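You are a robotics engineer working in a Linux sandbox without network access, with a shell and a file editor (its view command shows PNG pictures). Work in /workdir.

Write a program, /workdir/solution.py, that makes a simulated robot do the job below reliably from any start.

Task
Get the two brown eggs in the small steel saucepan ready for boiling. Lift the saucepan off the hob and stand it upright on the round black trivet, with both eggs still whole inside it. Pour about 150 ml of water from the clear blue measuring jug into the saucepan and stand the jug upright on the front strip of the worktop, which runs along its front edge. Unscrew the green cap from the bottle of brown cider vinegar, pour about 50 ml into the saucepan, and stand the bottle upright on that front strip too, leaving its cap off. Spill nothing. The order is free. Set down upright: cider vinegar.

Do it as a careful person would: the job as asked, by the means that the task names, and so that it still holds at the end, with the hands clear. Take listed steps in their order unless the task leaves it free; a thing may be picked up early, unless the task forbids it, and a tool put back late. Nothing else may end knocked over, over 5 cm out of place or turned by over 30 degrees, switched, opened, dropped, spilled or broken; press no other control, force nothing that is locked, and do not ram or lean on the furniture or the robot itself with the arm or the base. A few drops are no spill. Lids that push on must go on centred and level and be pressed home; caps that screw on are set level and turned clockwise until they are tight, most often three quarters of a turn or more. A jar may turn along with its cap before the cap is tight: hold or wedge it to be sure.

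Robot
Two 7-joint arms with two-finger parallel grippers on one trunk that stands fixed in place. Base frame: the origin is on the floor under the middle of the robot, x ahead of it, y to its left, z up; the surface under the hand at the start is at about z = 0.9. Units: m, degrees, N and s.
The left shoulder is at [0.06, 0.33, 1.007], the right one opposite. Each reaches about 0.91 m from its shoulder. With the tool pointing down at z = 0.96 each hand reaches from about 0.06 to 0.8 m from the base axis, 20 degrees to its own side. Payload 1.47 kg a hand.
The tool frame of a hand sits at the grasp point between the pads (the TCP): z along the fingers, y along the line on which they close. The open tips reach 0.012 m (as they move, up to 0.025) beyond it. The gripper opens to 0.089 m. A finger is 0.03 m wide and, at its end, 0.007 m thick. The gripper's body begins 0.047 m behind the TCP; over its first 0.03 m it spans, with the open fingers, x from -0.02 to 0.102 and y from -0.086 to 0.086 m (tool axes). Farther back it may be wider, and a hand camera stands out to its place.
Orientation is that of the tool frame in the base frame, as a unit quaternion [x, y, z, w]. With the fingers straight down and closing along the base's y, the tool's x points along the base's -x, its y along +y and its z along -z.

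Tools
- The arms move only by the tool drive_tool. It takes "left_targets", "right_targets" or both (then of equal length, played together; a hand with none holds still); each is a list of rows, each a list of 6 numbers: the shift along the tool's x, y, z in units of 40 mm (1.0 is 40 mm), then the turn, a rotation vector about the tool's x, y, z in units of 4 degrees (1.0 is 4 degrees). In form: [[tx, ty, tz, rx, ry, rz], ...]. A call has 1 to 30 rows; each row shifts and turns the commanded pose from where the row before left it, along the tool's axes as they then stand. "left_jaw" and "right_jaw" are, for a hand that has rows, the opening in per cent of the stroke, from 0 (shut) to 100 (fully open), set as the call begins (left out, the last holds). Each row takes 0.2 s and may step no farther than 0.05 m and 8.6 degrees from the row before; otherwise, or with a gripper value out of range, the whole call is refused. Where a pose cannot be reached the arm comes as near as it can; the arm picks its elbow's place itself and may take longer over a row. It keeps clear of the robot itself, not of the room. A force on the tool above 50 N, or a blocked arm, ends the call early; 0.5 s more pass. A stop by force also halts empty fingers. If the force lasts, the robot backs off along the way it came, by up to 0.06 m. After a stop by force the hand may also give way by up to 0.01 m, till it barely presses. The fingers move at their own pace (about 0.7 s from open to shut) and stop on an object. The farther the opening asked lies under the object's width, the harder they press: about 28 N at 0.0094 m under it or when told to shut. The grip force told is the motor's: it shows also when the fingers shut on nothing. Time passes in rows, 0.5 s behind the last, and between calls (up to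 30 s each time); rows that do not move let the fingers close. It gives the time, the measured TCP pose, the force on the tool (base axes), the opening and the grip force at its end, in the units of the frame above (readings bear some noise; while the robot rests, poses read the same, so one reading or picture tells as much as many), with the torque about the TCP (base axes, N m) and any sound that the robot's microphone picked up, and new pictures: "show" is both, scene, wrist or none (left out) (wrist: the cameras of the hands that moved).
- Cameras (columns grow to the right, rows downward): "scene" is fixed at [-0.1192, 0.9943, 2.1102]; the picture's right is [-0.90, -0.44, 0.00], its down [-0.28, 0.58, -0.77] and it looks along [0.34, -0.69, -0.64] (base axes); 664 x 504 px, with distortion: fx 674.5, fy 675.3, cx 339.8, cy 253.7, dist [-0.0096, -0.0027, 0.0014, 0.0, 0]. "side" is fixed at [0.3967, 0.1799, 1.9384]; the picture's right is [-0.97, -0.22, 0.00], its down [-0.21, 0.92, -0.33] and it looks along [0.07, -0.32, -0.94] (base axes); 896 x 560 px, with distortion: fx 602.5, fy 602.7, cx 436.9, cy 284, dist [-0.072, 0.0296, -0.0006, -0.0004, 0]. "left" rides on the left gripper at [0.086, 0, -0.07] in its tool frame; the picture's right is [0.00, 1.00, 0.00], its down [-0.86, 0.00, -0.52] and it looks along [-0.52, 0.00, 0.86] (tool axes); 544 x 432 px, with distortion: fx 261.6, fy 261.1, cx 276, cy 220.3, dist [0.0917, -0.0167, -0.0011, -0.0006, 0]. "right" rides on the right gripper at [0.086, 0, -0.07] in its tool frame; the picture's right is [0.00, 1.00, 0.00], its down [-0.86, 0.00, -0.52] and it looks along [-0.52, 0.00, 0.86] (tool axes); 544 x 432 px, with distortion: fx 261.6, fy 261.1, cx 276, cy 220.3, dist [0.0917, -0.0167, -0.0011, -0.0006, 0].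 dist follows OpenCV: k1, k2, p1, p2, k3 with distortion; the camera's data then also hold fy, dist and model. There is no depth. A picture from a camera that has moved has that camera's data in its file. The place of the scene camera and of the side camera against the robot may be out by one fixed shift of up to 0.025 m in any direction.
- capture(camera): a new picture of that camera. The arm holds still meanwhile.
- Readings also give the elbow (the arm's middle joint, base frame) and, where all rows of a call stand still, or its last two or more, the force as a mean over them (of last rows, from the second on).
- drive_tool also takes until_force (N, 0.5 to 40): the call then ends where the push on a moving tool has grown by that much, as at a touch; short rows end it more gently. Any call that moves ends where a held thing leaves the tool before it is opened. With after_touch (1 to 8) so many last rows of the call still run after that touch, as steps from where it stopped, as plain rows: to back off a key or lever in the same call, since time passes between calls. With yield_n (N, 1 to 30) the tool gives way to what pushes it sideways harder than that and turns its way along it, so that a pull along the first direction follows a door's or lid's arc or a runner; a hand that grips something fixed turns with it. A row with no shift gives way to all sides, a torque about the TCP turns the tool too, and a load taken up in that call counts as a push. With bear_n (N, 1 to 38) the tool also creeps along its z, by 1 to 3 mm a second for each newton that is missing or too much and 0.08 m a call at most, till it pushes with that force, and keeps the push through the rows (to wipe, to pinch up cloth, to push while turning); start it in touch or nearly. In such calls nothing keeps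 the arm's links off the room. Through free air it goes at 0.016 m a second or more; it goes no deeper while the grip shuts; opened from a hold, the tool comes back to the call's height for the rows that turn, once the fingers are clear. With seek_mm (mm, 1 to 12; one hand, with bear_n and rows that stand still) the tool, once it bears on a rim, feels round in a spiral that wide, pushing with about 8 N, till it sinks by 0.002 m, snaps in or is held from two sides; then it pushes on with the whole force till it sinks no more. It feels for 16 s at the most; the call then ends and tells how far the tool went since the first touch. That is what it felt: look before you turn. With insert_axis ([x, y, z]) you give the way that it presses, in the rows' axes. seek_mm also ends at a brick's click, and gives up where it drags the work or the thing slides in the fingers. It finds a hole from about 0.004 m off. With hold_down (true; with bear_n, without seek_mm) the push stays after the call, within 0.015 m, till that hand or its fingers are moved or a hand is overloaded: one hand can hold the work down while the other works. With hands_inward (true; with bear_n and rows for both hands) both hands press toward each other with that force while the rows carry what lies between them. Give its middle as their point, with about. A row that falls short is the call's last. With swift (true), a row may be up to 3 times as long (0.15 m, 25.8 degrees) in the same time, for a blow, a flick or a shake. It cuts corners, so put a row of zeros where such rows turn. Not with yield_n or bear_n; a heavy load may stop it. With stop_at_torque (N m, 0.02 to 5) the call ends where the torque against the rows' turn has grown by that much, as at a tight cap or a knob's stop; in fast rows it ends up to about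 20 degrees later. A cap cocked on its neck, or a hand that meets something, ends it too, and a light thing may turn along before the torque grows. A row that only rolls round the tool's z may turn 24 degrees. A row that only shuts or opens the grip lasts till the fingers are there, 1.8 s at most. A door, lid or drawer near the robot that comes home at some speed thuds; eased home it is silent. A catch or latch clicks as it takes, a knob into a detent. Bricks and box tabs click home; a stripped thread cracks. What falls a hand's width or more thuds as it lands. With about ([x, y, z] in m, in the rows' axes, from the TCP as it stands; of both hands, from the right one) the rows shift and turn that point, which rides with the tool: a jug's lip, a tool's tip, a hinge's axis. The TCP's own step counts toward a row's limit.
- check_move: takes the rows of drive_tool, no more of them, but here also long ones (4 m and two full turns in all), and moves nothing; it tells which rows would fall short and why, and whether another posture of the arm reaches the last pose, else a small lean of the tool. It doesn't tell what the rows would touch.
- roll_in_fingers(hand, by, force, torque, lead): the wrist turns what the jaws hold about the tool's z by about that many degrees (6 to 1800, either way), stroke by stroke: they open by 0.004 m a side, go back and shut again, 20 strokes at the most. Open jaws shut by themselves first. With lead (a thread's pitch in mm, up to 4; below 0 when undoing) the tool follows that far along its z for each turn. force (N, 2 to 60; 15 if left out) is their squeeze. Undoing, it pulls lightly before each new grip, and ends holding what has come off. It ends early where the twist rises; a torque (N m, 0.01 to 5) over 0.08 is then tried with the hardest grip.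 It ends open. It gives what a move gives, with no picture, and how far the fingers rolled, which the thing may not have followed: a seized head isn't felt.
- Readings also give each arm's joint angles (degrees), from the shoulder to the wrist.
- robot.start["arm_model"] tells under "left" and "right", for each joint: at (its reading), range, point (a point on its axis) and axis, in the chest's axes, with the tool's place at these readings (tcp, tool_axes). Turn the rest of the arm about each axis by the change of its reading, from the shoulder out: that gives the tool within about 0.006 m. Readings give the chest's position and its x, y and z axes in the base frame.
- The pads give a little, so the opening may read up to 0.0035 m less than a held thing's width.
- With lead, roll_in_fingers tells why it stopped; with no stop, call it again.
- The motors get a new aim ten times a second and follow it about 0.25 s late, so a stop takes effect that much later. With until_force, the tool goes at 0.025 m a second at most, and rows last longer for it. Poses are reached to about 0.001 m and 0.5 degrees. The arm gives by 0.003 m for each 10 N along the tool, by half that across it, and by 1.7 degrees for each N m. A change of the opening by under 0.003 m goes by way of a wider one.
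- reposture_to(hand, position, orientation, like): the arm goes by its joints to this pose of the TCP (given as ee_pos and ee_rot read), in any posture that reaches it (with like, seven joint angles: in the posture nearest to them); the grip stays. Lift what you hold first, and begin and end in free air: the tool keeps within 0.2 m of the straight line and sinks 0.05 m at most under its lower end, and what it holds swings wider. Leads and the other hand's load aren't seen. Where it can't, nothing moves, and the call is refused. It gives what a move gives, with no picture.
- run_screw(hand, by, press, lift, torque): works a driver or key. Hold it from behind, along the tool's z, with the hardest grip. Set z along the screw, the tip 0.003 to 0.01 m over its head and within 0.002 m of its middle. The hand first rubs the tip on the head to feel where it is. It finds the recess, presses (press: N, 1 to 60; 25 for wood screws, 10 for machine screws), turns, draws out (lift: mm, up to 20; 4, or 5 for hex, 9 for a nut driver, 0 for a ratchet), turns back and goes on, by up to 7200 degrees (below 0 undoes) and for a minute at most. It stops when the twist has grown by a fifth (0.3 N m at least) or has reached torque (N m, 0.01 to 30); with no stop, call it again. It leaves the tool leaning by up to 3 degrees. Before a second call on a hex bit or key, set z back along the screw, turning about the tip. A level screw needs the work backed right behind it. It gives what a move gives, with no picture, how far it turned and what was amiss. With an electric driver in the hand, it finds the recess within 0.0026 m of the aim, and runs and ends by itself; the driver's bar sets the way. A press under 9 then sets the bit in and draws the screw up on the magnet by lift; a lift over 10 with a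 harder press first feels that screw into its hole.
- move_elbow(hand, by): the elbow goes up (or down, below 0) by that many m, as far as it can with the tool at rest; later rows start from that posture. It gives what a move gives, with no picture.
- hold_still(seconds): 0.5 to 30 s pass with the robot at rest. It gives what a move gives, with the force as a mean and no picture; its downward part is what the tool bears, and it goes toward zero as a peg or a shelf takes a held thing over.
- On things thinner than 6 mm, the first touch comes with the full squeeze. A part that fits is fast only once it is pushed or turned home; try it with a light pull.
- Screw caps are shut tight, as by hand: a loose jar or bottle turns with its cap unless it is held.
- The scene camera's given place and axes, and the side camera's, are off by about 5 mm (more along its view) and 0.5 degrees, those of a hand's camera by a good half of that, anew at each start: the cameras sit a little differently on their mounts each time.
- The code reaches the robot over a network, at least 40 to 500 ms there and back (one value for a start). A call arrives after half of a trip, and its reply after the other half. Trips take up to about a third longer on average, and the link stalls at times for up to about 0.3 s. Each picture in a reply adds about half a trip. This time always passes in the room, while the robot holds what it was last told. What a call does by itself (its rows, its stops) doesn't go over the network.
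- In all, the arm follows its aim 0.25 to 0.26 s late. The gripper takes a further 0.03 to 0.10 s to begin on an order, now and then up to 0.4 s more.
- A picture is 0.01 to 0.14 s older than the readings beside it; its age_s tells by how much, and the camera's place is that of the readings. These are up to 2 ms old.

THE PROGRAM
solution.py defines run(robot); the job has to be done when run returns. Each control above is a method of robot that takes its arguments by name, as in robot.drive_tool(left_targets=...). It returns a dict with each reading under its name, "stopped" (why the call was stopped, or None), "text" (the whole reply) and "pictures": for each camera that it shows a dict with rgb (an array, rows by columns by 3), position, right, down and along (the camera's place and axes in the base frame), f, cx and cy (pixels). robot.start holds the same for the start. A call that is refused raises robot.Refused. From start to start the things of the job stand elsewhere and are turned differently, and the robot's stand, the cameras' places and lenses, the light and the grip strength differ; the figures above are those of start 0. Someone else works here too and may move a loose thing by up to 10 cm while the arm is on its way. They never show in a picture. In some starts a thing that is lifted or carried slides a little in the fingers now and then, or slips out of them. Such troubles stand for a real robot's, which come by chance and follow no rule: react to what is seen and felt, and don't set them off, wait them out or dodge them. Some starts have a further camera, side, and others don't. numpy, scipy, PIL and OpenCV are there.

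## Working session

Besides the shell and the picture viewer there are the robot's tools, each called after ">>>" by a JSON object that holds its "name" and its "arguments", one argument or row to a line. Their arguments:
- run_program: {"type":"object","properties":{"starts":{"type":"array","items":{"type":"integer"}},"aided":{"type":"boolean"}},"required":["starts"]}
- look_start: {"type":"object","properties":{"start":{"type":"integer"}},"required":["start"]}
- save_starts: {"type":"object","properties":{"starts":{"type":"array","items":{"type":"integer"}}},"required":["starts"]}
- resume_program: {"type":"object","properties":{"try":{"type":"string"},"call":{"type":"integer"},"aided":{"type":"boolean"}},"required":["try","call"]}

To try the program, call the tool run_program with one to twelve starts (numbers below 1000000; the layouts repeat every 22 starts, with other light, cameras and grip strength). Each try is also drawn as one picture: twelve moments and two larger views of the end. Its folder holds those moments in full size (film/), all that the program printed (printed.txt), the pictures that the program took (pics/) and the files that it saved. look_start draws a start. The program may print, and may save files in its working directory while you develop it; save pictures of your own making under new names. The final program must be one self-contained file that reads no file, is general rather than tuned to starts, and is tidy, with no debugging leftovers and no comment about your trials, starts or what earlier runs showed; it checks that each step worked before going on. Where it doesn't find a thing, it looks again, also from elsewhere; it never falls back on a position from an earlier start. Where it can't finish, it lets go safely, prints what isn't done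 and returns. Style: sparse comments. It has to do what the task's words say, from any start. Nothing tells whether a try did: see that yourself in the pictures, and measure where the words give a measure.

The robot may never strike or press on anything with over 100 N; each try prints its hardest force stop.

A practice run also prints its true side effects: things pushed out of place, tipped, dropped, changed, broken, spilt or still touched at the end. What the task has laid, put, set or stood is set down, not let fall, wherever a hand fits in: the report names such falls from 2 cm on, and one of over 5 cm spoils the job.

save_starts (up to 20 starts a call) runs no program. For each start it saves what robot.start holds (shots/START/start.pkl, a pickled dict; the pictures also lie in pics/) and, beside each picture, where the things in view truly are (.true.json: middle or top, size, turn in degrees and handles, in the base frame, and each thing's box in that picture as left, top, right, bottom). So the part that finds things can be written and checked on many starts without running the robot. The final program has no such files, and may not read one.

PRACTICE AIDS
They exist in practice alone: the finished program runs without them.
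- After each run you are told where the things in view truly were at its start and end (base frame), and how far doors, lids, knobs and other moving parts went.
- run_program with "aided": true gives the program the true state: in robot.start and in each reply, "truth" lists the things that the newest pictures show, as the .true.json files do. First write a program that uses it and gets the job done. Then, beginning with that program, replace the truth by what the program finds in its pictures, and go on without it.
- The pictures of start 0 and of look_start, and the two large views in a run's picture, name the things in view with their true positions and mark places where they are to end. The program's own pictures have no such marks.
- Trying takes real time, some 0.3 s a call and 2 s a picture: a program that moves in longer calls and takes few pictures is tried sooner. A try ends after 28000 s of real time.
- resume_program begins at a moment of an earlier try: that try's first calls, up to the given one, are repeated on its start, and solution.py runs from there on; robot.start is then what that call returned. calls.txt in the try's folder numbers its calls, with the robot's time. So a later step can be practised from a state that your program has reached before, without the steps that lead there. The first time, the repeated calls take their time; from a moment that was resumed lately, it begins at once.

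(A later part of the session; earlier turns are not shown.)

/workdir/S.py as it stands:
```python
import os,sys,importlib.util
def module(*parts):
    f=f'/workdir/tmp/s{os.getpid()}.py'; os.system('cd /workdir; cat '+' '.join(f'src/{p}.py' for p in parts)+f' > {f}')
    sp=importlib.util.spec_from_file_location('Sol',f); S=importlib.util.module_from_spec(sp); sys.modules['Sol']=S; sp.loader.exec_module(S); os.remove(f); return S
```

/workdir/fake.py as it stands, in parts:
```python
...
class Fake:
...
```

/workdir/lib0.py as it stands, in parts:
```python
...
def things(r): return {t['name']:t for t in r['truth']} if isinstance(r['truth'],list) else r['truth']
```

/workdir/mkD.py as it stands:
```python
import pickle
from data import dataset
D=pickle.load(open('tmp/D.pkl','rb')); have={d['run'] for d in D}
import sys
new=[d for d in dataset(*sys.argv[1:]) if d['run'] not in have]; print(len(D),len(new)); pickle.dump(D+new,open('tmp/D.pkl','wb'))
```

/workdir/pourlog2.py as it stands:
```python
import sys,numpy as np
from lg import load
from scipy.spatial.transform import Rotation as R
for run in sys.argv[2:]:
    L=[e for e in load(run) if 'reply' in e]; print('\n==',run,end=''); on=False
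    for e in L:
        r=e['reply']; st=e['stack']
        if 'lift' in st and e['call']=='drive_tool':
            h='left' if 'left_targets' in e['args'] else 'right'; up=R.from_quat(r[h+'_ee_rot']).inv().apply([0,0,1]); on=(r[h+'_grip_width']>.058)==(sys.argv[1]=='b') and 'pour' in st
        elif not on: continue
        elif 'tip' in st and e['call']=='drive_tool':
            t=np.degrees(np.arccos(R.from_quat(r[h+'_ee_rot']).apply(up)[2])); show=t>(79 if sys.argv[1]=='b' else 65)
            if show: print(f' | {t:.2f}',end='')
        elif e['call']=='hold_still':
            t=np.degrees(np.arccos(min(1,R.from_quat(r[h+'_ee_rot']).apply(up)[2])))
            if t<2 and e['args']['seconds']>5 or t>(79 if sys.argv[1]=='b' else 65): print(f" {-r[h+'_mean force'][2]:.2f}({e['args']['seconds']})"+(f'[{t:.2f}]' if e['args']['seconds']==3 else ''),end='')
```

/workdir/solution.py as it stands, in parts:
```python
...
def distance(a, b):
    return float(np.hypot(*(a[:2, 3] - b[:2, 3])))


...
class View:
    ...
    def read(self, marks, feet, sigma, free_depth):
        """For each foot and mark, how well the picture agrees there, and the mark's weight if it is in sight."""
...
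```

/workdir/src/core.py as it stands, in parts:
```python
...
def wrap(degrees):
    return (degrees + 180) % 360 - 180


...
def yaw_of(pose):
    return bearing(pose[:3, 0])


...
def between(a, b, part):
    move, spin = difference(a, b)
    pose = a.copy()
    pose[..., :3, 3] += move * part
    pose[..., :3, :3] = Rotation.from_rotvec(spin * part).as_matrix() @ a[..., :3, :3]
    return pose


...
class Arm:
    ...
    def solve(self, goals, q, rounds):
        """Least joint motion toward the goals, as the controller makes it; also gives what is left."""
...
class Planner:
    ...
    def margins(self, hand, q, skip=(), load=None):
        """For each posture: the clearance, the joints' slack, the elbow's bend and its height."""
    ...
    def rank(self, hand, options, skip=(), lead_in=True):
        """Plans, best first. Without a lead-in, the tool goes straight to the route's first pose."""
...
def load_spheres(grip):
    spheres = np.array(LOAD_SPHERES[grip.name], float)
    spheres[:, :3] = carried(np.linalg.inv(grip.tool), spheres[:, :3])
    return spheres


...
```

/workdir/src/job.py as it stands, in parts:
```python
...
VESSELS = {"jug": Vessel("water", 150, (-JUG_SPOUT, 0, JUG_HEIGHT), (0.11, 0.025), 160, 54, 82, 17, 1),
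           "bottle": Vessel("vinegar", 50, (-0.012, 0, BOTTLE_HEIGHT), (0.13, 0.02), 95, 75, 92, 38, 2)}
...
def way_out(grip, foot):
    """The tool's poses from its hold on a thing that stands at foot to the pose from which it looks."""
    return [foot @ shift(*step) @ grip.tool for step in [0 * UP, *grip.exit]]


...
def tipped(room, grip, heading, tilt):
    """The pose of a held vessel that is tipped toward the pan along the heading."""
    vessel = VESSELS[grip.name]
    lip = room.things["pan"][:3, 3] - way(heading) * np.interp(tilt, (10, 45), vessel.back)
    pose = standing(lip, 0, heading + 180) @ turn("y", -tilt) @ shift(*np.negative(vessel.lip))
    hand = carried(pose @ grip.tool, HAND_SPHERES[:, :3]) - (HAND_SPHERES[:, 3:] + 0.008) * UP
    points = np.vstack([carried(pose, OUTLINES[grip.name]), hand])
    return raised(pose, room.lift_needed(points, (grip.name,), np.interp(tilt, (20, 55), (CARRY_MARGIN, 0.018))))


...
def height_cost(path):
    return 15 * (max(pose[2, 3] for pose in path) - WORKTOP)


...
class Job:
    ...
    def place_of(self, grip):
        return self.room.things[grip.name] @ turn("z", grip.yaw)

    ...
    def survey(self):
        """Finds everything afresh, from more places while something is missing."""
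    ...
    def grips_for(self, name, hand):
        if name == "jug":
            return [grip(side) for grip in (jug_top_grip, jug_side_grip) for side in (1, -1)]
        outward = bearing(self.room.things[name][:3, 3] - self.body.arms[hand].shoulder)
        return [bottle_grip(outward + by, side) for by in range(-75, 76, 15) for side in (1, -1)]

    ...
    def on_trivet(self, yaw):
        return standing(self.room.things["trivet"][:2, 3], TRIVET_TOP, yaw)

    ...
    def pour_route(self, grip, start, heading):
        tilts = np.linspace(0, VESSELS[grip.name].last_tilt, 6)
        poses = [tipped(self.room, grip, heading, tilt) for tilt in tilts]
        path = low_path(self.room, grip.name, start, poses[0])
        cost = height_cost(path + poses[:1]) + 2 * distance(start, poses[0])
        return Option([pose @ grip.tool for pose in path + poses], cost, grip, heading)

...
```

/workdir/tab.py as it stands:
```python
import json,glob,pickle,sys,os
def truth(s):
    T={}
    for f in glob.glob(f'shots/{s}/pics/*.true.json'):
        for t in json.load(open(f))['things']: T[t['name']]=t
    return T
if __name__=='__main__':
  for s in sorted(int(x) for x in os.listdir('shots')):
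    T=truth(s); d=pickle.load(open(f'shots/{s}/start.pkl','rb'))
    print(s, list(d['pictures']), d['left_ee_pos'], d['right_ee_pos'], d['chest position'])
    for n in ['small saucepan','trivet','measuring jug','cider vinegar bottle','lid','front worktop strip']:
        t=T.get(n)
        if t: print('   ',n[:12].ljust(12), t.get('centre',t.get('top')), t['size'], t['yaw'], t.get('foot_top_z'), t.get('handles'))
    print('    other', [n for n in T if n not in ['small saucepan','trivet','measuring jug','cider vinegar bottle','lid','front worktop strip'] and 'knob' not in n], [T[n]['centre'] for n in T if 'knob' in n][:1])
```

```bash
cd /workdir && cat tdbg.py; cat > tdbg2.py <<'EOF'
import sys,numpy as np
np.set_printoptions(precision=3,suppress=True,linewidth=200)
from S import module; S=module('core','aided','job')
from fake import Fake
n=int(sys.argv[1]); name='bottle'
f=Fake(n%22,S); job=S.Job(f); job.survey(); job.room.things['pan']=job.on_trivet(195)
for back in(.025,.02):
    S.VESSELS[name]=S.VESSELS[name]._replace(back=(.13,back))
    for heading in range(260,381,20):
        opts=[]
        for grip in job.grips_for(name,'left'):
            foot=job.place_of(grip)
            if abs(S.wrap(heading+180-S.yaw_of(foot)))<95:
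                o=job.pour_route(grip,foot,heading); opts.append(o._replace(route=S.way_out(grip,foot)[::-1]+o.route))
        p=job.planner.rank('left',opts,(name,))
        if not p: print(back,heading,None); continue
        p=p[0]; q=p.posture[None]; M=[]
        for a,b in zip(p.option.route,p.option.route[1:]):
            for u in(.25,.5,.75,1): q,_=job.body.arms['left'].solve(S.between(a,b,u)[None],q,4)
            M.append(job.planner.margins('left',q,(name,),S.load_spheres(p.option.grip)[None])[0])
        M=np.array(M); print(back,heading,round(p.cost,2),'own',round(p.option.cost,2),'min',M.min(0),'at',M.argmin(0),'of',len(M),'lip z',(S.tipped(job.room,p.option.grip,heading,82)@[-.012,0,.233,1])[2].round(3),'up z',S.tipped(job.room,p.option.grip,heading,0)[:3,3])
EOF
export OMP_NUM_THREADS=1 OPENBLAS_NUM_THREADS=1; python tdbg2.py 0 2>&1 | tail -20 | cut -c1-200 & python tdbg2.py 1 > tmp/o1.txt 2>&1; wait; cut -c1-200 tmp/o1.txt
```

```text
import sys; n=int(sys.argv[1]); name=sys.argv[2]; sys.argv=sys.argv[:1]
exec(open('tplan.py').read())
notes=[]; f=Fake(n%22,S,jitter=J,seed=n); job=S.Job(f); job.survey(); job.uncap(); job.move_pan()
if name=='bottle': job.pour('jug')
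print({k:(p[:3,3].round(3),round(S.yaw_of(p))) for k,p in job.room.things.items()},job.room.edge)
P=job.planner; from itertools import product
def detail(hand,opt,q):
    arm=job.body.arms[hand]; q=q[None]; out=[]
    for i in range(len(opt.route)-1):
        for u in (.25,.5,.75,1): q,left=arm.solve(S.between(opt.route[i],opt.route[i+1],u)[None],q,5)
        sp=arm.spheres(q)[0]; g=[job.room.gap_to_furniture(sp),job.room.gap_to_things(sp,(name,)),S.gap_to_robot(sp,arm.shoulder)+.01,(np.linalg.norm(sp[:,:,None]-job.body.spheres(S.OTHER[hand]),axis=-1)-S.ARM_RADII).min(-1)]
        g=[(x-S.ARM_RADII)[0] for x in g]
        print('  ',i+1,opt.route[i+1][:3,3],q[0].round(),'left %.3f'%left[0],[(int(x.argmin()),float(x.min().round(3))) for x in g],'elb %.2f'%sp[0,2,2],P.strain(hand,q,(name,)).round(1),P.strain(hand,q,(name,),S.load_spheres(opt.grip)[None]).round(1))
for hand in S.HANDS:
    for grip in job.grips_for(name,hand):
        foot=job.place_of(grip); pl=P.rank(hand,[S.Option(S.way_out(grip,foot)[::-1],0,grip)],(name,))
        if not pl: continue
        res=[]
        for hd in range(0,360,20):
            if name=='bottle' and abs(S.wrap(hd+180-grip.yaw))>100: continue
            o=job.pour_route(grip,foot,hd); r=P.rank(hand,[o._replace(route=S.way_out(grip,foot)[::-1]+o.route)],(name,))
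            if r: res.append((round(float(r[0].cost),1),round(o.cost,1),hd))
        print(hand,grip.jaw,round(grip.yaw)%360,round(S.bearing((foot@grip.tool)[:3,2]+(foot@grip.tool)[:3,0])),'take %.1f'%pl[0].cost,sorted(res)[:4])
r=job.plans_to_pour(name)
if r: print(r[0].cost,r[0].option.cost); detail(r[0].hand,r[0].option,r[0].posture)
0.025 260 11.08 own 0.72 min [  0.01   23.307 130.275   0.315] at [11  0 11 10] of 15 lip z 1.031 up z [0.429 0.049 0.938]
0.025 280 None
0.025 300 4.36 own 0.8 min [ 0.01  33.027 76.877  0.26 ] at [11  0 12 13] of 15 lip z 1.031 up z [0.333 0.032 0.938]
0.025 320 4.47 own 0.93 min [ 0.01  27.119 98.137  0.292] at [11  0  0  0] of 15 lip z 1.031 up z [0.295 0.    0.938]
0.025 340 5.24 own 1.56 min [ 0.01  27.119 98.137  0.292] at [11  0  0  0] of 15 lip z 1.031 up z [ 0.27  -0.042  0.943]
0.025 360 5.77 own 2.84 min [  0.016  26.228 117.157   0.285] at [13 14  0  6] of 15 lip z 1.061 up z [ 0.262 -0.091  1.04 ]
0.025 380 6.09 own 2.95 min [  0.019  23.772 116.672   0.234] at [14 14  0  9] of 15 lip z 1.102 up z [ 0.27  -0.139  1.04 ]
0.02 260 None
0.02 280 None
0.02 300 5.07 own 0.8 min [ 0.007 33.027 75.912  0.259] at [11  0 12 12] of 15 lip z 1.041 up z [0.333 0.032 0.938]
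0.02 320 5.16 own 0.93 min [ 0.007 27.119 98.137  0.292] at [11  0  0  0] of 15 lip z 1.041 up z [0.295 0.    0.938]
0.02 340 5.93 own 1.56 min [ 0.007 27.119 98.137  0.292] at [11  0  0  0] of 15 lip z 1.041 up z [ 0.27  -0.042  0.943]
0.02 360 5.89 own 2.84 min [  0.015  26.802 117.157   0.285] at [13 14  0  6] of 15 lip z 1.064 up z [ 0.262 -0.091  1.04 ]
0.02 380 5.97 own 2.95 min [  0.019  24.668 116.672   0.234] at [14 14  0  9] of 15 lip z 1.102 up z [ 0.27  -0.139  1.04 ]
0.025 260 None
0.025 280 None
0.025 300 4.27 own 0.74 min [ 0.01  27.43  54.896  0.211] at [11 14 14 13] of 15 lip z 1.031 up z [0.412 0.108 0.938]
0.025 320 4.27 own 0.84 min [ 0.01  33.335 86.532  0.28 ] at [11  0 12 13] of 15 lip z 1.031 up z [0.374 0.076 0.938]
0.025 340 4.83 own 1.35 min [  0.01   33.335 110.298   0.316] at [11  0 12 13] of 15 lip z 1.031 up z [0.349 0.034 0.943]
0.025 360 5.52 own 2.81 min [  0.016  29.122 114.161   0.302] at [13 14  0 10] of 15 lip z 1.061 up z [ 0.341 -0.015  1.04 ]
0.025 380 5.32 own 2.89 min [ -0.013  12.064 120.106  -0.018] at [14 14  0 14] of 15 lip z 1.102 up z [ 0.349 -0.063  1.04 ]
0.02 260 None
0.02 280 None
0.02 300 4.98 own 0.74 min [ 0.007 26.867 53.716  0.212] at [11 14 14 13] of 15 lip z 1.041 up z [0.412 0.108 0.938]
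0.02 320 4.97 own 0.84 min [ 0.007 33.335 85.538  0.279] at [11  0 12 12] of 15 lip z 1.041 up z [0.374 0.076 0.938]
0.02 340 5.52 own 1.35 min [  0.007  33.335 109.281   0.315] at [11  0 12 12] of 15 lip z 1.041 up z [0.349 0.034 0.943]
0.02 360 5.64 own 2.81 min [  0.015  30.    114.161   0.303] at [13 14  0 10] of 15 lip z 1.064 up z [ 0.341 -0.015  1.04 ]
0.02 380 5.28 own 2.89 min [ -0.012  12.101 120.106  -0.017] at [14 14  0 14] of 15 lip z 1.102 up z [ 0.349 -0.063  1.04 ]
```

```bash
cd /workdir && sed -i 's/np.interp(tilt, (10, 45), vessel.back)/np.interp(tilt, (10, vessel.dry_tilt - 5), vessel.back)/' src/job.py && sed -i 's/for back in(.025,.02)/for back in(.02,)/' tdbg2.py && export OMP_NUM_THREADS=1 OPENBLAS_NUM_THREADS=1; python tdbg2.py 0 2>&1 | tail -20 | cut -c1-200 & python tdbg2.py 5 > tmp/o1.txt 2>&1; wait; cut -c1-200 tmp/o1.txt
```

```text
0.02 260 11.5 own 0.72 min [ -0.028   8.154 115.863   0.075] at [14  9 14 14] of 15 lip z 1.041 up z [0.429 0.049 0.938]
0.02 280 8.76 own 0.72 min [  0.023  23.307 120.624   0.318] at [ 9  0 14  2] of 15 lip z 1.041 up z [0.379 0.049 0.938]
0.02 300 2.8 own 0.8 min [ 0.023 33.027 76.009  0.261] at [ 9  0 14 13] of 15 lip z 1.041 up z [0.333 0.032 0.938]
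0.02 320 2.82 own 0.93 min [ 0.023 27.119 98.137  0.292] at [9 0 0 0] of 15 lip z 1.041 up z [0.295 0.    0.938]
0.02 340 3.27 own 1.56 min [ 0.027 27.119 98.137  0.292] at [14  0  0  0] of 15 lip z 1.041 up z [ 0.27  -0.042  0.943]
0.02 360 5.89 own 2.84 min [  0.015  26.833 117.157   0.285] at [13 14  0  6] of 15 lip z 1.064 up z [ 0.262 -0.091  1.04 ]
0.02 380 5.97 own 2.95 min [  0.019  24.659 116.672   0.234] at [14 14  0  9] of 15 lip z 1.102 up z [ 0.27  -0.139  1.04 ]
0.02 260 6.97 own 0.85 min [  0.018   8.636 134.817   0.162] at [ 1  0  2 14] of 15 lip z 1.041 up z [0.517 0.158 0.938]
0.02 280 10.56 own 0.89 min [ -0.006   3.558 136.773   0.067] at [ 6  0  2 14] of 15 lip z 1.041 up z [0.467 0.158 0.938]
0.02 300 2.84 own 0.98 min [ 0.023 33.496 53.392  0.215] at [ 9 14 14 13] of 15 lip z 1.041 up z [0.421 0.141 0.938]
0.02 320 2.89 own 1.09 min [ 0.023 35.436 84.276  0.279] at [ 9  9 14 13] of 15 lip z 1.041 up z [0.383 0.109 0.938]
0.02 340 3.21 own 1.77 min [  0.027  35.82  104.265   0.308] at [14  0  0  0] of 15 lip z 1.041 up z [0.358 0.067 0.943]
0.02 360 5.78 own 2.96 min [  0.015  28.279 104.265   0.296] at [13 12  0 10] of 15 lip z 1.064 up z [0.35  0.018 1.04 ]
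0.02 380 5.62 own 3.12 min [  0.019  15.072 110.416  -0.002] at [14 14  0 14] of 15 lip z 1.102 up z [ 0.358 -0.03   1.04 ]
```

```bash
cd /workdir && python - <<'EOF'
j=open('src/job.py').read()
a='''        cost = height_cost(path + poses[:1]) + 2 * distance(start, poses[0])
'''
assert a in j
j=j.replace(a,'''        overhang = max(self.room.edge + 0.035 - poses[0][0, 3], 0)
        cost = height_cost(path + poses[:1]) + 2 * distance(start, poses[0]) + 20 * overhang
''')
open('src/job.py','w').write(j)
EOF
./build.sh dev && python -c "import ast;ast.parse(open('solution.py').read())"
export OMP_NUM_THREADS=1 OPENBLAS_NUM_THREADS=1; ./par.sh tplan.py 0 1 2>&1 | tail | cut -c1-330; (J=0.1 nohup ./par.sh tplan.py $(seq 22 65) > tmp/jit.txt 2>&1 &)
```

```text
0  ok sim 967 cpu 47 r:bottle h97 >None c0.6 | l:cap h-20 >None c1.6 | r:pan h5 >165 c1.9 | r:jug80 h66 >135 c2.0 | !Poured 147 ml of water. | l:bottle h-106 >300 c2.7 | !Poured 45 ml of vinegar. []
1  ok sim 966 cpu 41 r:bottle h82 >None c1.0 | l:cap h-70 >None c1.7 | r:pan h4 >180 c1.6 | r:jug80 h15 >120 c2.0 | !Poured 147 ml of water. | l:bottle h-81 >320 c2.6 | !Poured 45 ml of vinegar. []
```

>>> {"name": "run_program", "arguments": {
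  "starts": [308,309,310,311,312,313,316,317,320,323,325,327],
  "aided": true
}}

```text
start 308: the program ran to its end; ended at 919 s after 171 calls; force stops 0; side effects: none; picture: runs/009_start308/film.png
truly, at the start (base frame, m): small saucepan middle [0.739, -0.095, 0.996], turned -176.0 degrees; trivet middle [0.405, -0.092, 0.909], turned 65.0 degrees; measuring jug middle [0.411, -0.405, 0.972], turned -29.0 degrees; front worktop strip top [0.385, -0.05, 0.9], turned -90.0 degrees; cider vinegar bottle middle [0.402, 0.121, 1.016], turned -124.0 degrees; lid middle [0.402, 0.121, 1.127], turned -124.0 degrees; back right burner knob middle [0.569, -0.217, 0.916], turned to 0.0 degrees (shut 0.0, open 150.0); front right burner knob middle [0.569, -0.151, 0.916], turned to 0.0 degrees (shut 0.0, open 150.0); middle burner knob middle [0.569, -0.085, 0.916], turned to 0.0 degrees (shut 0.0, open 150.0)
truly, at the end (base frame, m): small saucepan middle [0.328, -0.067, 0.964], turned 164.0 degrees; trivet middle [0.405, -0.092, 0.909], turned 65.0 degrees; measuring jug middle [0.395, -0.41, 0.972], turned -48.0 degrees; front worktop strip top [0.385, -0.05, 0.9], turned -90.0 degrees; cider vinegar bottle middle [0.384, 0.16, 1.016], turned -128.0 degrees; lid middle [0.384, 0.362, 0.909], turned -55.0 degrees
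truly, parts that move: back right burner knob turns from 0 (shut) to 150 (open) degrees: 0 at the start, 0 to 0 on the way, 0 at the end; front right burner knob turns from 0 (shut) to 150 (open) degrees: 0 at the start, 0 to 0 on the way, 0 at the end; middle burner knob turns from 0 (shut) to 150 (open) degrees: 0 at the start, 0 to 0 on the way, 0 at the end; cooker hood light button slides from 0 (shut) to 2 (open) mm: -0 at the start, -0 to -0 on the way, -0 at the end; cooker hood low fan button slides from 0 (shut) to 2 (open) mm: -0 at the start, -0 to -0 on the way, -0 at the end; front left burner knob turns from 0 (shut) to 150 (open) degrees: 0 at the start, 0 to 0 on the way, 0 at the end; cooker hood high fan button slides from 0 (shut) to 2 (open) mm: -0 at the start, -0 to -0 on the way, -0 at the end; back left burner knob turns from 0 (shut) to 150 (open) degrees: 0 at the start, 0 to 0 on the way, 0 at the end
Poured 148 ml of water.
Poured 53 ml of vinegar.
The eggs are ready for boiling.

start 309: the program ran to its end; ended at 990 s after 179 calls; force stops 0; side effects: none; picture: runs/009_start309/film.png
truly, at the start (base frame, m): small saucepan middle [0.789, -0.045, 0.996], turned -176.0 degrees; trivet middle [0.484, -0.016, 0.909], turned -49.0 degrees; measuring jug middle [0.502, -0.299, 0.972], turned -80.0 degrees; front worktop strip top [0.435, 0.0, 0.9], turned -90.0 degrees; cider vinegar bottle middle [0.454, 0.18, 1.016], turned -25.0 degrees; lid middle [0.454, 0.18, 1.127], turned -25.0 degrees; back left burner knob middle [0.619, 0.097, 0.916], turned to 0.0 degrees (shut 0.0, open 150.0); front left burner knob middle [0.619, 0.031, 0.916], turned to 0.0 degrees (shut 0.0, open 150.0)
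truly, at the end (base frame, m): small saucepan middle [0.415, -0.019, 0.964], turned 180.0 degrees; trivet middle [0.484, -0.016, 0.909], turned -49.0 degrees; measuring jug middle [0.446, -0.333, 0.972], turned -58.0 degrees; front worktop strip top [0.435, 0.0, 0.9], turned -90.0 degrees; cider vinegar bottle middle [0.439, 0.205, 1.016], turned -17.0 degrees; lid middle [0.439, 0.399, 0.909], turned 17.0 degrees
truly, parts that move: back left burner knob turns from 0 (shut) to 150 (open) degrees: 0 at the start, 0 to 0 on the way, 0 at the end; front left burner knob turns from 0 (shut) to 150 (open) degrees: 0 at the start, 0 to 0 on the way, 0 at the end; back right burner knob turns from 0 (shut) to 150 (open) degrees: 0 at the start, 0 to 0 on the way, 0 at the end; front right burner knob turns from 0 (shut) to 150 (open) degrees: 0 at the start, 0 to 0 on the way, 0 at the end; cooker hood light button slides from 0 (shut) to 2 (open) mm: -0 at the start, -0 to -0 on the way, -0 at the end; cooker hood low fan button slides from 0 (shut) to 2 (open) mm: -0 at the start, -0 to -0 on the way, -0 at the end; middle burner knob turns from 0 (shut) to 150 (open) degrees: 0 at the start, 0 to 0 on the way, 0 at the end; cooker hood high fan button slides from 0 (shut) to 2 (open) mm: -0 at the start, -0 to -0 on the way, -0 at the end
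Poured 147 ml of water.
Poured 62 ml of vinegar.
The eggs are ready for boiling.

start 310: the program ran to its end; ended at 918 s after 169 calls; force stops 0; side effects: none; picture: runs/009_start310/film.png
truly, at the start (base frame, m): small saucepan middle [0.839, -0.095, 0.996], turned -176.0 degrees; trivet middle [0.434, -0.081, 0.909], turned 82.0 degrees; measuring jug middle [0.563, -0.317, 0.972], turned 0.0 degrees; front worktop strip top [0.485, -0.05, 0.9], turned -90.0 degrees; cider vinegar bottle middle [0.496, 0.117, 1.016], turned 25.0 degrees; lid middle [0.496, 0.117, 1.127], turned 25.0 degrees
truly, at the end (base frame, m): small saucepan middle [0.368, -0.064, 0.964], turned 166.0 degrees; trivet middle [0.434, -0.081, 0.909], turned 82.0 degrees; measuring jug middle [0.491, -0.373, 0.972], turned -62.0 degrees; front worktop strip top [0.485, -0.05, 0.9], turned -90.0 degrees; cider vinegar bottle middle [0.519, 0.161, 1.016], turned 46.0 degrees; lid middle [0.485, 0.32, 0.909], turned 54.0 degrees
truly, parts that move: back right burner knob turns from 0 (shut) to 150 (open) degrees: 0 at the start, 0 to 0 on the way, 0 at the end; front right burner knob turns from 0 (shut) to 150 (open) degrees: 0 at the start, 0 to 0 on the way, 0 at the end; middle burner knob turns from 0 (shut) to 150 (open) degrees: 0 at the start, 0 to 0 on the way, 0 at the end; back left burner knob turns from 0 (shut) to 150 (open) degrees: 0 at the start, 0 to 0 on the way, 0 at the end; front left burner knob turns from 0 (shut) to 150 (open) degrees: 0 at the start, 0 to 0 on the way, 0 at the end
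Poured 147 ml of water.
Poured 51 ml of vinegar.
The eggs are ready for boiling.

start 311: the program ran to its end; ended at 1129 s after 185 calls; force stops 0; side effects: none; picture: runs/009_start311/film.png
truly, at the start (base frame, m): small saucepan middle [0.839, 0.105, 0.996], turned -176.0 degrees; trivet middle [0.458, 0.119, 0.909], turned -72.0 degrees; measuring jug middle [0.551, -0.128, 0.972], turned -9.0 degrees; front worktop strip top [0.485, 0.15, 0.9], turned -90.0 degrees; cider vinegar bottle middle [0.533, 0.37, 1.016], turned 91.0 degrees; lid middle [0.533, 0.37, 1.127], turned 91.0 degrees; back right burner knob middle [0.669, -0.017, 0.916], turned to 0.0 degrees (shut 0.0, open 150.0); front right burner knob middle [0.669, 0.049, 0.916], turned to 0.0 degrees (shut 0.0, open 150.0); middle burner knob middle [0.669, 0.115, 0.916], turned to 0.0 degrees (shut 0.0, open 150.0); front left burner knob middle [0.669, 0.181, 0.916], turned to 0.0 degrees (shut 0.0, open 150.0)
truly, at the end (base frame, m): small saucepan middle [0.389, 0.096, 0.964], turned -165.0 degrees; trivet middle [0.458, 0.119, 0.909], turned -72.0 degrees; measuring jug middle [0.493, -0.174, 0.972], turned -60.0 degrees; front worktop strip top [0.485, 0.15, 0.9], turned -90.0 degrees; cider vinegar bottle middle [0.484, 0.365, 1.016], turned 72.0 degrees; lid middle [0.482, 0.601, 0.909], turned 81.0 degrees
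truly, parts that move: back right burner knob turns from 0 (shut) to 150 (open) degrees: 0 at the start, 0 to 0 on the way, 0 at the end; front right burner knob turns from 0 (shut) to 150 (open) degrees: 0 at the start, 0 to 0 on the way, 0 at the end; middle burner knob turns from 0 (shut) to 150 (open) degrees: 0 at the start, 0 to 0 on the way, 0 at the end; front left burner knob turns from 0 (shut) to 150 (open) degrees: 0 at the start, 0 to 0 on the way, 0 at the end; back left burner knob turns from 0 (shut) to 150 (open) degrees: 0 at the start, 0 to 0 on the way, 0 at the end
Poured 153 ml of water.
Poured 51 ml of vinegar.
The eggs are ready for boiling.

start 312: the program ran to its end; ended at 879 s after 183 calls; force stops 0; side effects: none; picture: runs/009_start312/film.png
truly, at the start (base frame, m): small saucepan middle [0.839, 0.156, 0.996], turned -175.0 degrees; trivet middle [0.515, 0.187, 0.909], turned 90.0 degrees; measuring jug middle [0.49, -0.139, 0.972], turned -87.0 degrees; front worktop strip top [0.485, 0.2, 0.9], turned -90.0 degrees; cider vinegar bottle middle [0.552, 0.407, 1.016], turned 152.0 degrees; lid middle [0.552, 0.407, 1.127], turned 152.0 degrees; back right burner knob middle [0.669, 0.033, 0.916], turned to 0.0 degrees (shut 0.0, open 150.0); front right burner knob middle [0.669, 0.099, 0.916], turned to 0.0 degrees (shut 0.0, open 150.0); middle burner knob middle [0.669, 0.165, 0.916], turned to 0.0 degrees (shut 0.0, open 150.0)
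truly, at the end (base frame, m): small saucepan middle [0.448, 0.166, 0.964], turned -165.0 degrees; trivet middle [0.515, 0.187, 0.909], turned 90.0 degrees; measuring jug middle [0.482, -0.128, 0.972], turned -138.0 degrees; front worktop strip top [0.485, 0.2, 0.9], turned -90.0 degrees; cider vinegar bottle middle [0.486, 0.406, 1.016], turned 154.0 degrees; lid middle [0.487, 0.599, 0.909], turned 101.0 degrees
truly, parts that move: back right burner knob turns from 0 (shut) to 150 (open) degrees: 0 at the start, 0 to 0 on the way, 0 at the end; front right burner knob turns from 0 (shut) to 150 (open) degrees: 0 at the start, 0 to 0 on the way, 0 at the end; middle burner knob turns from 0 (shut) to 150 (open) degrees: 0 at the start, 0 to 0 on the way, 0 at the end; front left burner knob turns from 0 (shut) to 150 (open) degrees: 0 at the start, 0 to 0 on the way, 0 at the end; back left burner knob turns from 0 (shut) to 150 (open) degrees: 0 at the start, 0 to 0 on the way, 0 at the end
Poured 148 ml of water.
Poured 51 ml of vinegar.
The eggs are ready for boiling.

start 313: the program ran to its end; ended at 1155 s after 180 calls; force stops 0; side effects: none; picture: runs/009_start313/film.png
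truly, at the start (base frame, m): small saucepan middle [0.839, 0.105, 0.996], turned -176.0 degrees; trivet middle [0.493, 0.017, 0.909], turned 94.0 degrees; measuring jug middle [0.518, -0.196, 0.972], turned 92.0 degrees; front worktop strip top [0.485, 0.15, 0.9], turned -90.0 degrees; cider vinegar bottle middle [0.55, 0.296, 1.016], turned 11.0 degrees; lid middle [0.55, 0.296, 1.127], turned 11.0 degrees; back left burner knob middle [0.669, 0.247, 0.916], turned to 0.0 degrees (shut 0.0, open 150.0); front left burner knob middle [0.669, 0.181, 0.916], turned to 0.0 degrees (shut 0.0, open 150.0); middle burner knob middle [0.669, 0.115, 0.916], turned to 0.0 degrees (shut 0.0, open 150.0)
truly, at the end (base frame, m): small saucepan middle [0.42, -0.008, 0.964], turned -164.0 degrees; trivet middle [0.493, 0.017, 0.909], turned 94.0 degrees; measuring jug middle [0.489, -0.295, 0.972], turned -64.0 degrees; front worktop strip top [0.485, 0.15, 0.9], turned -90.0 degrees; cider vinegar bottle middle [0.484, 0.286, 1.016], turned -16.0 degrees; lid middle [0.483, 0.52, 0.909], turned 60.0 degrees
truly, parts that move: back left burner knob turns from 0 (shut) to 150 (open) degrees: 0 at the start, 0 to 0 on the way, 0 at the end; front left burner knob turns from 0 (shut) to 150 (open) degrees: 0 at the start, 0 to 0 on the way, 0 at the end; middle burner knob turns from 0 (shut) to 150 (open) degrees: 0 at the start, 0 to 0 on the way, 0 at the end; front right burner knob turns from 0 (shut) to 150 (open) degrees: 0 at the start, 0 to 0 on the way, 0 at the end; back right burner knob turns from 0 (shut) to 150 (open) degrees: 0 at the start, 0 to 0 on the way, 0 at the end; top wide unit pan drawer slides from 0 (shut) to 660 (open) mm: 0 at the start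, 0 to 0 on the way, 0 at the end; top narrow unit drawer slides from 0 (shut) to 660 (open) mm: 0 at the start, 0 to 0 on the way, 0 at the end; second narrow unit drawer slides from 0 (shut) to 660 (open) mm: 0 at the start, 0 to 0 on the way, 0 at the end
Poured 151 ml of water.
Poured 46 ml of vinegar.
The eggs are ready for boiling.

start 316: the program ran to its end; ended at 932 s after 182 calls; force stops 0; side effects: none; picture: runs/009_start316/film.png
truly, at the start (base frame, m): small saucepan middle [0.839, 0.155, 0.996], turned -176.0 degrees; trivet middle [0.546, 0.2, 0.909], turned -174.0 degrees; measuring jug middle [0.486, -0.13, 0.972], turned -63.0 degrees; front worktop strip top [0.485, 0.2, 0.9], turned -90.0 degrees; cider vinegar bottle middle [0.505, 0.414, 1.016], turned 150.0 degrees; lid middle [0.505, 0.414, 1.127], turned 150.0 degrees; back right burner knob middle [0.669, 0.033, 0.916], turned to 0.0 degrees (shut 0.0, open 150.0); front right burner knob middle [0.669, 0.099, 0.916], turned to 0.0 degrees (shut 0.0, open 150.0); middle burner knob middle [0.669, 0.165, 0.916], turned to 0.0 degrees (shut 0.0, open 150.0)
truly, at the end (base frame, m): small saucepan middle [0.476, 0.179, 0.964], turned -165.0 degrees; trivet middle [0.546, 0.2, 0.909], turned -174.0 degrees; measuring jug middle [0.47, -0.035, 0.972], turned 162.0 degrees; front worktop strip top [0.485, 0.2, 0.9], turned -90.0 degrees; cider vinegar bottle middle [0.482, 0.44, 1.016], turned 143.0 degrees; lid middle [0.486, 0.642, 0.909], turned -22.0 degrees
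truly, parts that move: back right burner knob turns from 0 (shut) to 150 (open) degrees: 0 at the start, 0 to 0 on the way, 0 at the end; front right burner knob turns from 0 (shut) to 150 (open) degrees: 0 at the start, 0 to 0 on the way, 0 at the end; middle burner knob turns from 0 (shut) to 150 (open) degrees: 0 at the start, 0 to 0 on the way, 0 at the end; front left burner knob turns from 0 (shut) to 150 (open) degrees: 0 at the start, 0 to 0 on the way, 0 at the end; back left burner knob turns from 0 (shut) to 150 (open) degrees: 0 at the start, 0 to 0 on the way, 0 at the end
Poured 146 ml of water.
Poured 53 ml of vinegar.
The eggs are ready for boiling.

start 317: the program ran to its end; ended at 1011 s after 180 calls; force stops 0; side effects: none; picture: runs/009_start317/film.png
truly, at the start (base frame, m): small saucepan middle [0.739, 0.105, 0.996], turned -176.0 degrees; trivet middle [0.423, 0.144, 0.909], turned -18.0 degrees; measuring jug middle [0.424, -0.157, 0.972], turned 132.0 degrees; front worktop strip top [0.385, 0.15, 0.9], turned -90.0 degrees; cider vinegar bottle middle [0.434, 0.357, 1.016], turned -36.0 degrees; lid middle [0.434, 0.357, 1.127], turned -36.0 degrees; back right burner knob middle [0.569, -0.017, 0.916], turned to 0.0 degrees (shut 0.0, open 150.0); front right burner knob middle [0.569, 0.049, 0.916], turned to 0.0 degrees (shut 0.0, open 150.0); middle burner knob middle [0.569, 0.115, 0.916], turned to 0.0 degrees (shut 0.0, open 150.0); medium burner cap middle [0.7, -0.091, 0.935], turned -90.0 degrees; medium burner crown middle [0.7, -0.091, 0.926], turned -90.0 degrees; front left burner knob middle [0.569, 0.181, 0.916], turned to 0.0 degrees (shut 0.0, open 150.0); back left burner knob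 middle [0.569, 0.247, 0.916], turned to 0.0 degrees (shut 0.0, open 150.0)
truly, at the end (base frame, m): small saucepan middle [0.345, 0.12, 0.964], turned -164.0 degrees; trivet middle [0.423, 0.144, 0.909], turned -18.0 degrees; measuring jug middle [0.37, -0.114, 0.972], turned 159.0 degrees; front worktop strip top [0.385, 0.15, 0.9], turned -90.0 degrees; cider vinegar bottle middle [0.384, 0.362, 1.016], turned -58.0 degrees; lid middle [0.384, 0.599, 0.909], turned 141.0 degrees
truly, parts that move: back right burner knob turns from 0 (shut) to 150 (open) degrees: 0 at the start, 0 to 0 on the way, 0 at the end; front right burner knob turns from 0 (shut) to 150 (open) degrees: 0 at the start, 0 to 0 on the way, 0 at the end; middle burner knob turns from 0 (shut) to 150 (open) degrees: 0 at the start, 0 to 0 on the way, 0 at the end; front left burner knob turns from 0 (shut) to 150 (open) degrees: 0 at the start, 0 to 0 on the way, 0 at the end; back left burner knob turns from 0 (shut) to 150 (open) degrees: 0 at the start, 0 to 0 on the way, 0 at the end; top wide unit pan drawer slides from 0 (shut) to 660 (open) mm: 0 at the start, 0 to 0 on the way, 0 at the end; top narrow unit drawer slides from 0 (shut) to 660 (open) mm: 0 at the start, 0 to 0 on the way, 0 at the end; second narrow unit drawer slides from 0 (shut) to 660 (open) mm: 0 at the start, 0 to 0 on the way, 0 at the end
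Poured 151 ml of water.
Poured 47 ml of vinegar.
The eggs are ready for boiling.

start 320: the program ran to its end; ended at 848 s after 167 calls; force stops 0; side effects: none; picture: runs/009_start320/film.png
truly, at the start (base frame, m): small saucepan middle [0.738, -0.195, 0.996], turned -176.0 degrees; trivet middle [0.386, -0.099, 0.909], turned 89.0 degrees; measuring jug middle [0.402, -0.467, 0.972], turned 52.0 degrees; front worktop strip top [0.385, -0.15, 0.9], turned -90.0 degrees; cider vinegar bottle middle [0.452, 0.067, 1.016], turned 149.0 degrees; lid middle [0.452, 0.067, 1.127], turned 149.0 degrees; back left burner knob middle [0.569, -0.053, 0.916], turned to 0.0 degrees (shut 0.0, open 150.0); front left burner knob middle [0.569, -0.119, 0.916], turned to 0.0 degrees (shut 0.0, open 150.0); small burner cap middle [0.699, 0.018, 0.935], turned -90.0 degrees; small burner crown middle [0.699, 0.018, 0.926], turned -90.0 degrees; front right burner knob middle [0.569, -0.251, 0.916], turned to 0.0 degrees (shut 0.0, open 150.0); middle burner knob middle [0.569, -0.185, 0.916], turned to 0.0 degrees (shut 0.0, open 150.0); back right burner knob middle [0.569, -0.317, 0.916], turned to 0.0 degrees (shut 0.0, open 150.0)
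truly, at the end (base frame, m): small saucepan middle [0.319, -0.081, 0.964], turned 166.0 degrees; trivet middle [0.386, -0.099, 0.909], turned 89.0 degrees; measuring jug middle [0.387, -0.494, 0.972], turned -76.0 degrees; front worktop strip top [0.385, -0.15, 0.9], turned -90.0 degrees; cider vinegar bottle middle [0.383, 0.116, 1.016], turned 117.0 degrees; lid middle [0.384, 0.281, 0.909], turned 60.0 degrees; back right burner knob middle [0.569, -0.317, 0.916], turned to 0.0 degrees (shut 0.0, open 150.0)
truly, parts that move: back left burner knob turns from 0 (shut) to 150 (open) degrees: 0 at the start, 0 to 0 on the way, 0 at the end; front left burner knob turns from 0 (shut) to 150 (open) degrees: 0 at the start, 0 to 0 on the way, 0 at the end; front right burner knob turns from 0 (shut) to 150 (open) degrees: 0 at the start, 0 to 0 on the way, 0 at the end; middle burner knob turns from 0 (shut) to 150 (open) degrees: 0 at the start, 0 to 0 on the way, 0 at the end; back right burner knob turns from 0 (shut) to 150 (open) degrees: 0 at the start, 0 to 0 on the way, 0 at the end; top wide unit pan drawer slides from 0 (shut) to 660 (open) mm: 0 at the start, 0 to 0 on the way, 0 at the end; top narrow unit drawer slides from 0 (shut) to 660 (open) mm: 0 at the start, 0 to 0 on the way, 0 at the end; second narrow unit drawer slides from 0 (shut) to 660 (open) mm: 0 at the start, 0 to 0 on the way, 0 at the end
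Poured 149 ml of water.
Poured 50 ml of vinegar.
The eggs are ready for boiling.

start 323: the program ran to its end; ended at 934 s after 172 calls; force stops 0; side effects: none; picture: runs/009_start323/film.png
truly, at the start (base frame, m): small saucepan middle [0.739, -0.095, 0.996], turned -176.0 degrees; trivet middle [0.361, -0.154, 0.909], turned -35.0 degrees; measuring jug middle [0.415, -0.403, 0.972], turned 22.0 degrees; front worktop strip top [0.385, -0.05, 0.9], turned -90.0 degrees; cider vinegar bottle middle [0.443, 0.119, 1.016], turned -33.0 degrees; lid middle [0.443, 0.119, 1.127], turned -33.0 degrees; back left burner knob middle [0.569, 0.047, 0.916], turned to 0.0 degrees (shut 0.0, open 150.0); front left burner knob middle [0.569, -0.019, 0.916], turned to 0.0 degrees (shut 0.0, open 150.0); middle burner knob middle [0.569, -0.085, 0.916], turned to 0.0 degrees (shut 0.0, open 150.0)
truly, at the end (base frame, m): small saucepan middle [0.291, -0.118, 0.964], turned 150.0 degrees; trivet middle [0.361, -0.154, 0.909], turned -35.0 degrees; measuring jug middle [0.384, -0.455, 0.972], turned -76.0 degrees; front worktop strip top [0.385, -0.05, 0.9], turned -90.0 degrees; cider vinegar bottle middle [0.381, 0.12, 1.016], turned -37.0 degrees; lid middle [0.381, 0.32, 0.909], turned 36.0 degrees; back left burner knob middle [0.569, 0.047, 0.916], turned to 0.0 degrees (shut 0.0, open 150.0)
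truly, parts that move: back left burner knob turns from 0 (shut) to 150 (open) degrees: 0 at the start, 0 to 0 on the way, 0 at the end; front left burner knob turns from 0 (shut) to 150 (open) degrees: 0 at the start, 0 to 0 on the way, 0 at the end; middle burner knob turns from 0 (shut) to 150 (open) degrees: 0 at the start, 0 to 0 on the way, 0 at the end; back right burner knob turns from 0 (shut) to 150 (open) degrees: 0 at the start, 0 to 0 on the way, 0 at the end; front right burner knob turns from 0 (shut) to 150 (open) degrees: 0 at the start, 0 to 0 on the way, 0 at the end
Poured 147 ml of water.
Poured 51 ml of vinegar.
The eggs are ready for boiling.

start 325: the program ran to its end; ended at 1098 s after 197 calls; force stops 0; side effects: none; picture: runs/009_start325/film.png
truly, at the start (base frame, m): small saucepan middle [0.839, 0.105, 0.996], turned -176.0 degrees; trivet middle [0.542, 0.046, 0.909], turned 89.0 degrees; measuring jug middle [0.538, -0.196, 0.972], turned 61.0 degrees; front worktop strip top [0.485, 0.15, 0.9], turned -90.0 degrees; cider vinegar bottle middle [0.508, 0.357, 1.016], turned 146.0 degrees; lid middle [0.508, 0.357, 1.127], turned 146.0 degrees; back right burner knob middle [0.669, -0.017, 0.916], turned to 0.0 degrees (shut 0.0, open 150.0); front right burner knob middle [0.669, 0.049, 0.916], turned to 0.0 degrees (shut 0.0, open 150.0)
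truly, at the end (base frame, m): small saucepan middle [0.472, 0.027, 0.964], turned -165.0 degrees; trivet middle [0.542, 0.046, 0.909], turned 89.0 degrees; measuring jug middle [0.469, -0.198, 0.972], turned -170.0 degrees; front worktop strip top [0.485, 0.15, 0.9], turned -90.0 degrees; cider vinegar bottle middle [0.482, 0.319, 1.016], turned 148.0 degrees; lid middle [0.483, 0.521, 0.909], turned -53.0 degrees
truly, parts that move: back right burner knob turns from 0 (shut) to 150 (open) degrees: 0 at the start, 0 to 0 on the way, 0 at the end; front right burner knob turns from 0 (shut) to 150 (open) degrees: 0 at the start, 0 to 0 on the way, 0 at the end; back left burner knob turns from 0 (shut) to 150 (open) degrees: 0 at the start, 0 to 0 on the way, 0 at the end; front left burner knob turns from 0 (shut) to 150 (open) degrees: 0 at the start, 0 to 0 on the way, 0 at the end; middle burner knob turns from 0 (shut) to 150 (open) degrees: 0 at the start, 0 to 0 on the way, 0 at the end
Poured 152 ml of water.
Poured 52 ml of vinegar.
The eggs are ready for boiling.

start 327: the program ran to its end; ended at 904 s after 170 calls; force stops 0; side effects: none; picture: runs/009_start327/film.png
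truly, at the start (base frame, m): small saucepan middle [0.689, -0.145, 0.996], turned -176.0 degrees; trivet middle [0.364, -0.127, 0.909], turned -84.0 degrees; measuring jug middle [0.378, -0.436, 0.972], turned -163.0 degrees; front worktop strip top [0.335, -0.1, 0.9], turned -90.0 degrees; cider vinegar bottle middle [0.398, 0.049, 1.016], turned 61.0 degrees; lid middle [0.398, 0.049, 1.127], turned 61.0 degrees; back left burner knob middle [0.519, -0.003, 0.916], turned to 0.0 degrees (shut 0.0, open 150.0); front left burner knob middle [0.519, -0.069, 0.916], turned to 0.0 degrees (shut 0.0, open 150.0); middle burner knob middle [0.519, -0.135, 0.916], turned to 0.0 degrees (shut 0.0, open 150.0)
truly, at the end (base frame, m): small saucepan middle [0.29, -0.106, 0.964], turned 164.0 degrees; trivet middle [0.364, -0.127, 0.909], turned -84.0 degrees; measuring jug middle [0.341, -0.454, 0.972], turned -78.0 degrees; front worktop strip top [0.335, -0.1, 0.9], turned -90.0 degrees; cider vinegar bottle middle [0.336, 0.08, 1.016], turned 65.0 degrees; lid middle [0.337, 0.239, 0.909], turned 151.0 degrees; striped tea towel middle [0.616, 0.33, 0.911]
truly, parts that move: back left burner knob turns from 0 (shut) to 150 (open) degrees: 0 at the start, 0 to 0 on the way, 0 at the end; front left burner knob turns from 0 (shut) to 150 (open) degrees: 0 at the start, 0 to 0 on the way, 0 at the end; middle burner knob turns from 0 (shut) to 150 (open) degrees: 0 at the start, 0 to 0 on the way, 0 at the end; front right burner knob turns from 0 (shut) to 150 (open) degrees: 0 at the start, 0 to 0 on the way, 0 at the end; back right burner knob turns from 0 (shut) to 150 (open) degrees: 0 at the start, 0 to 0 on the way, 0 at the end
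Poured 147 ml of water.
Poured 47 ml of vinegar.
The eggs are ready for boiling.
```

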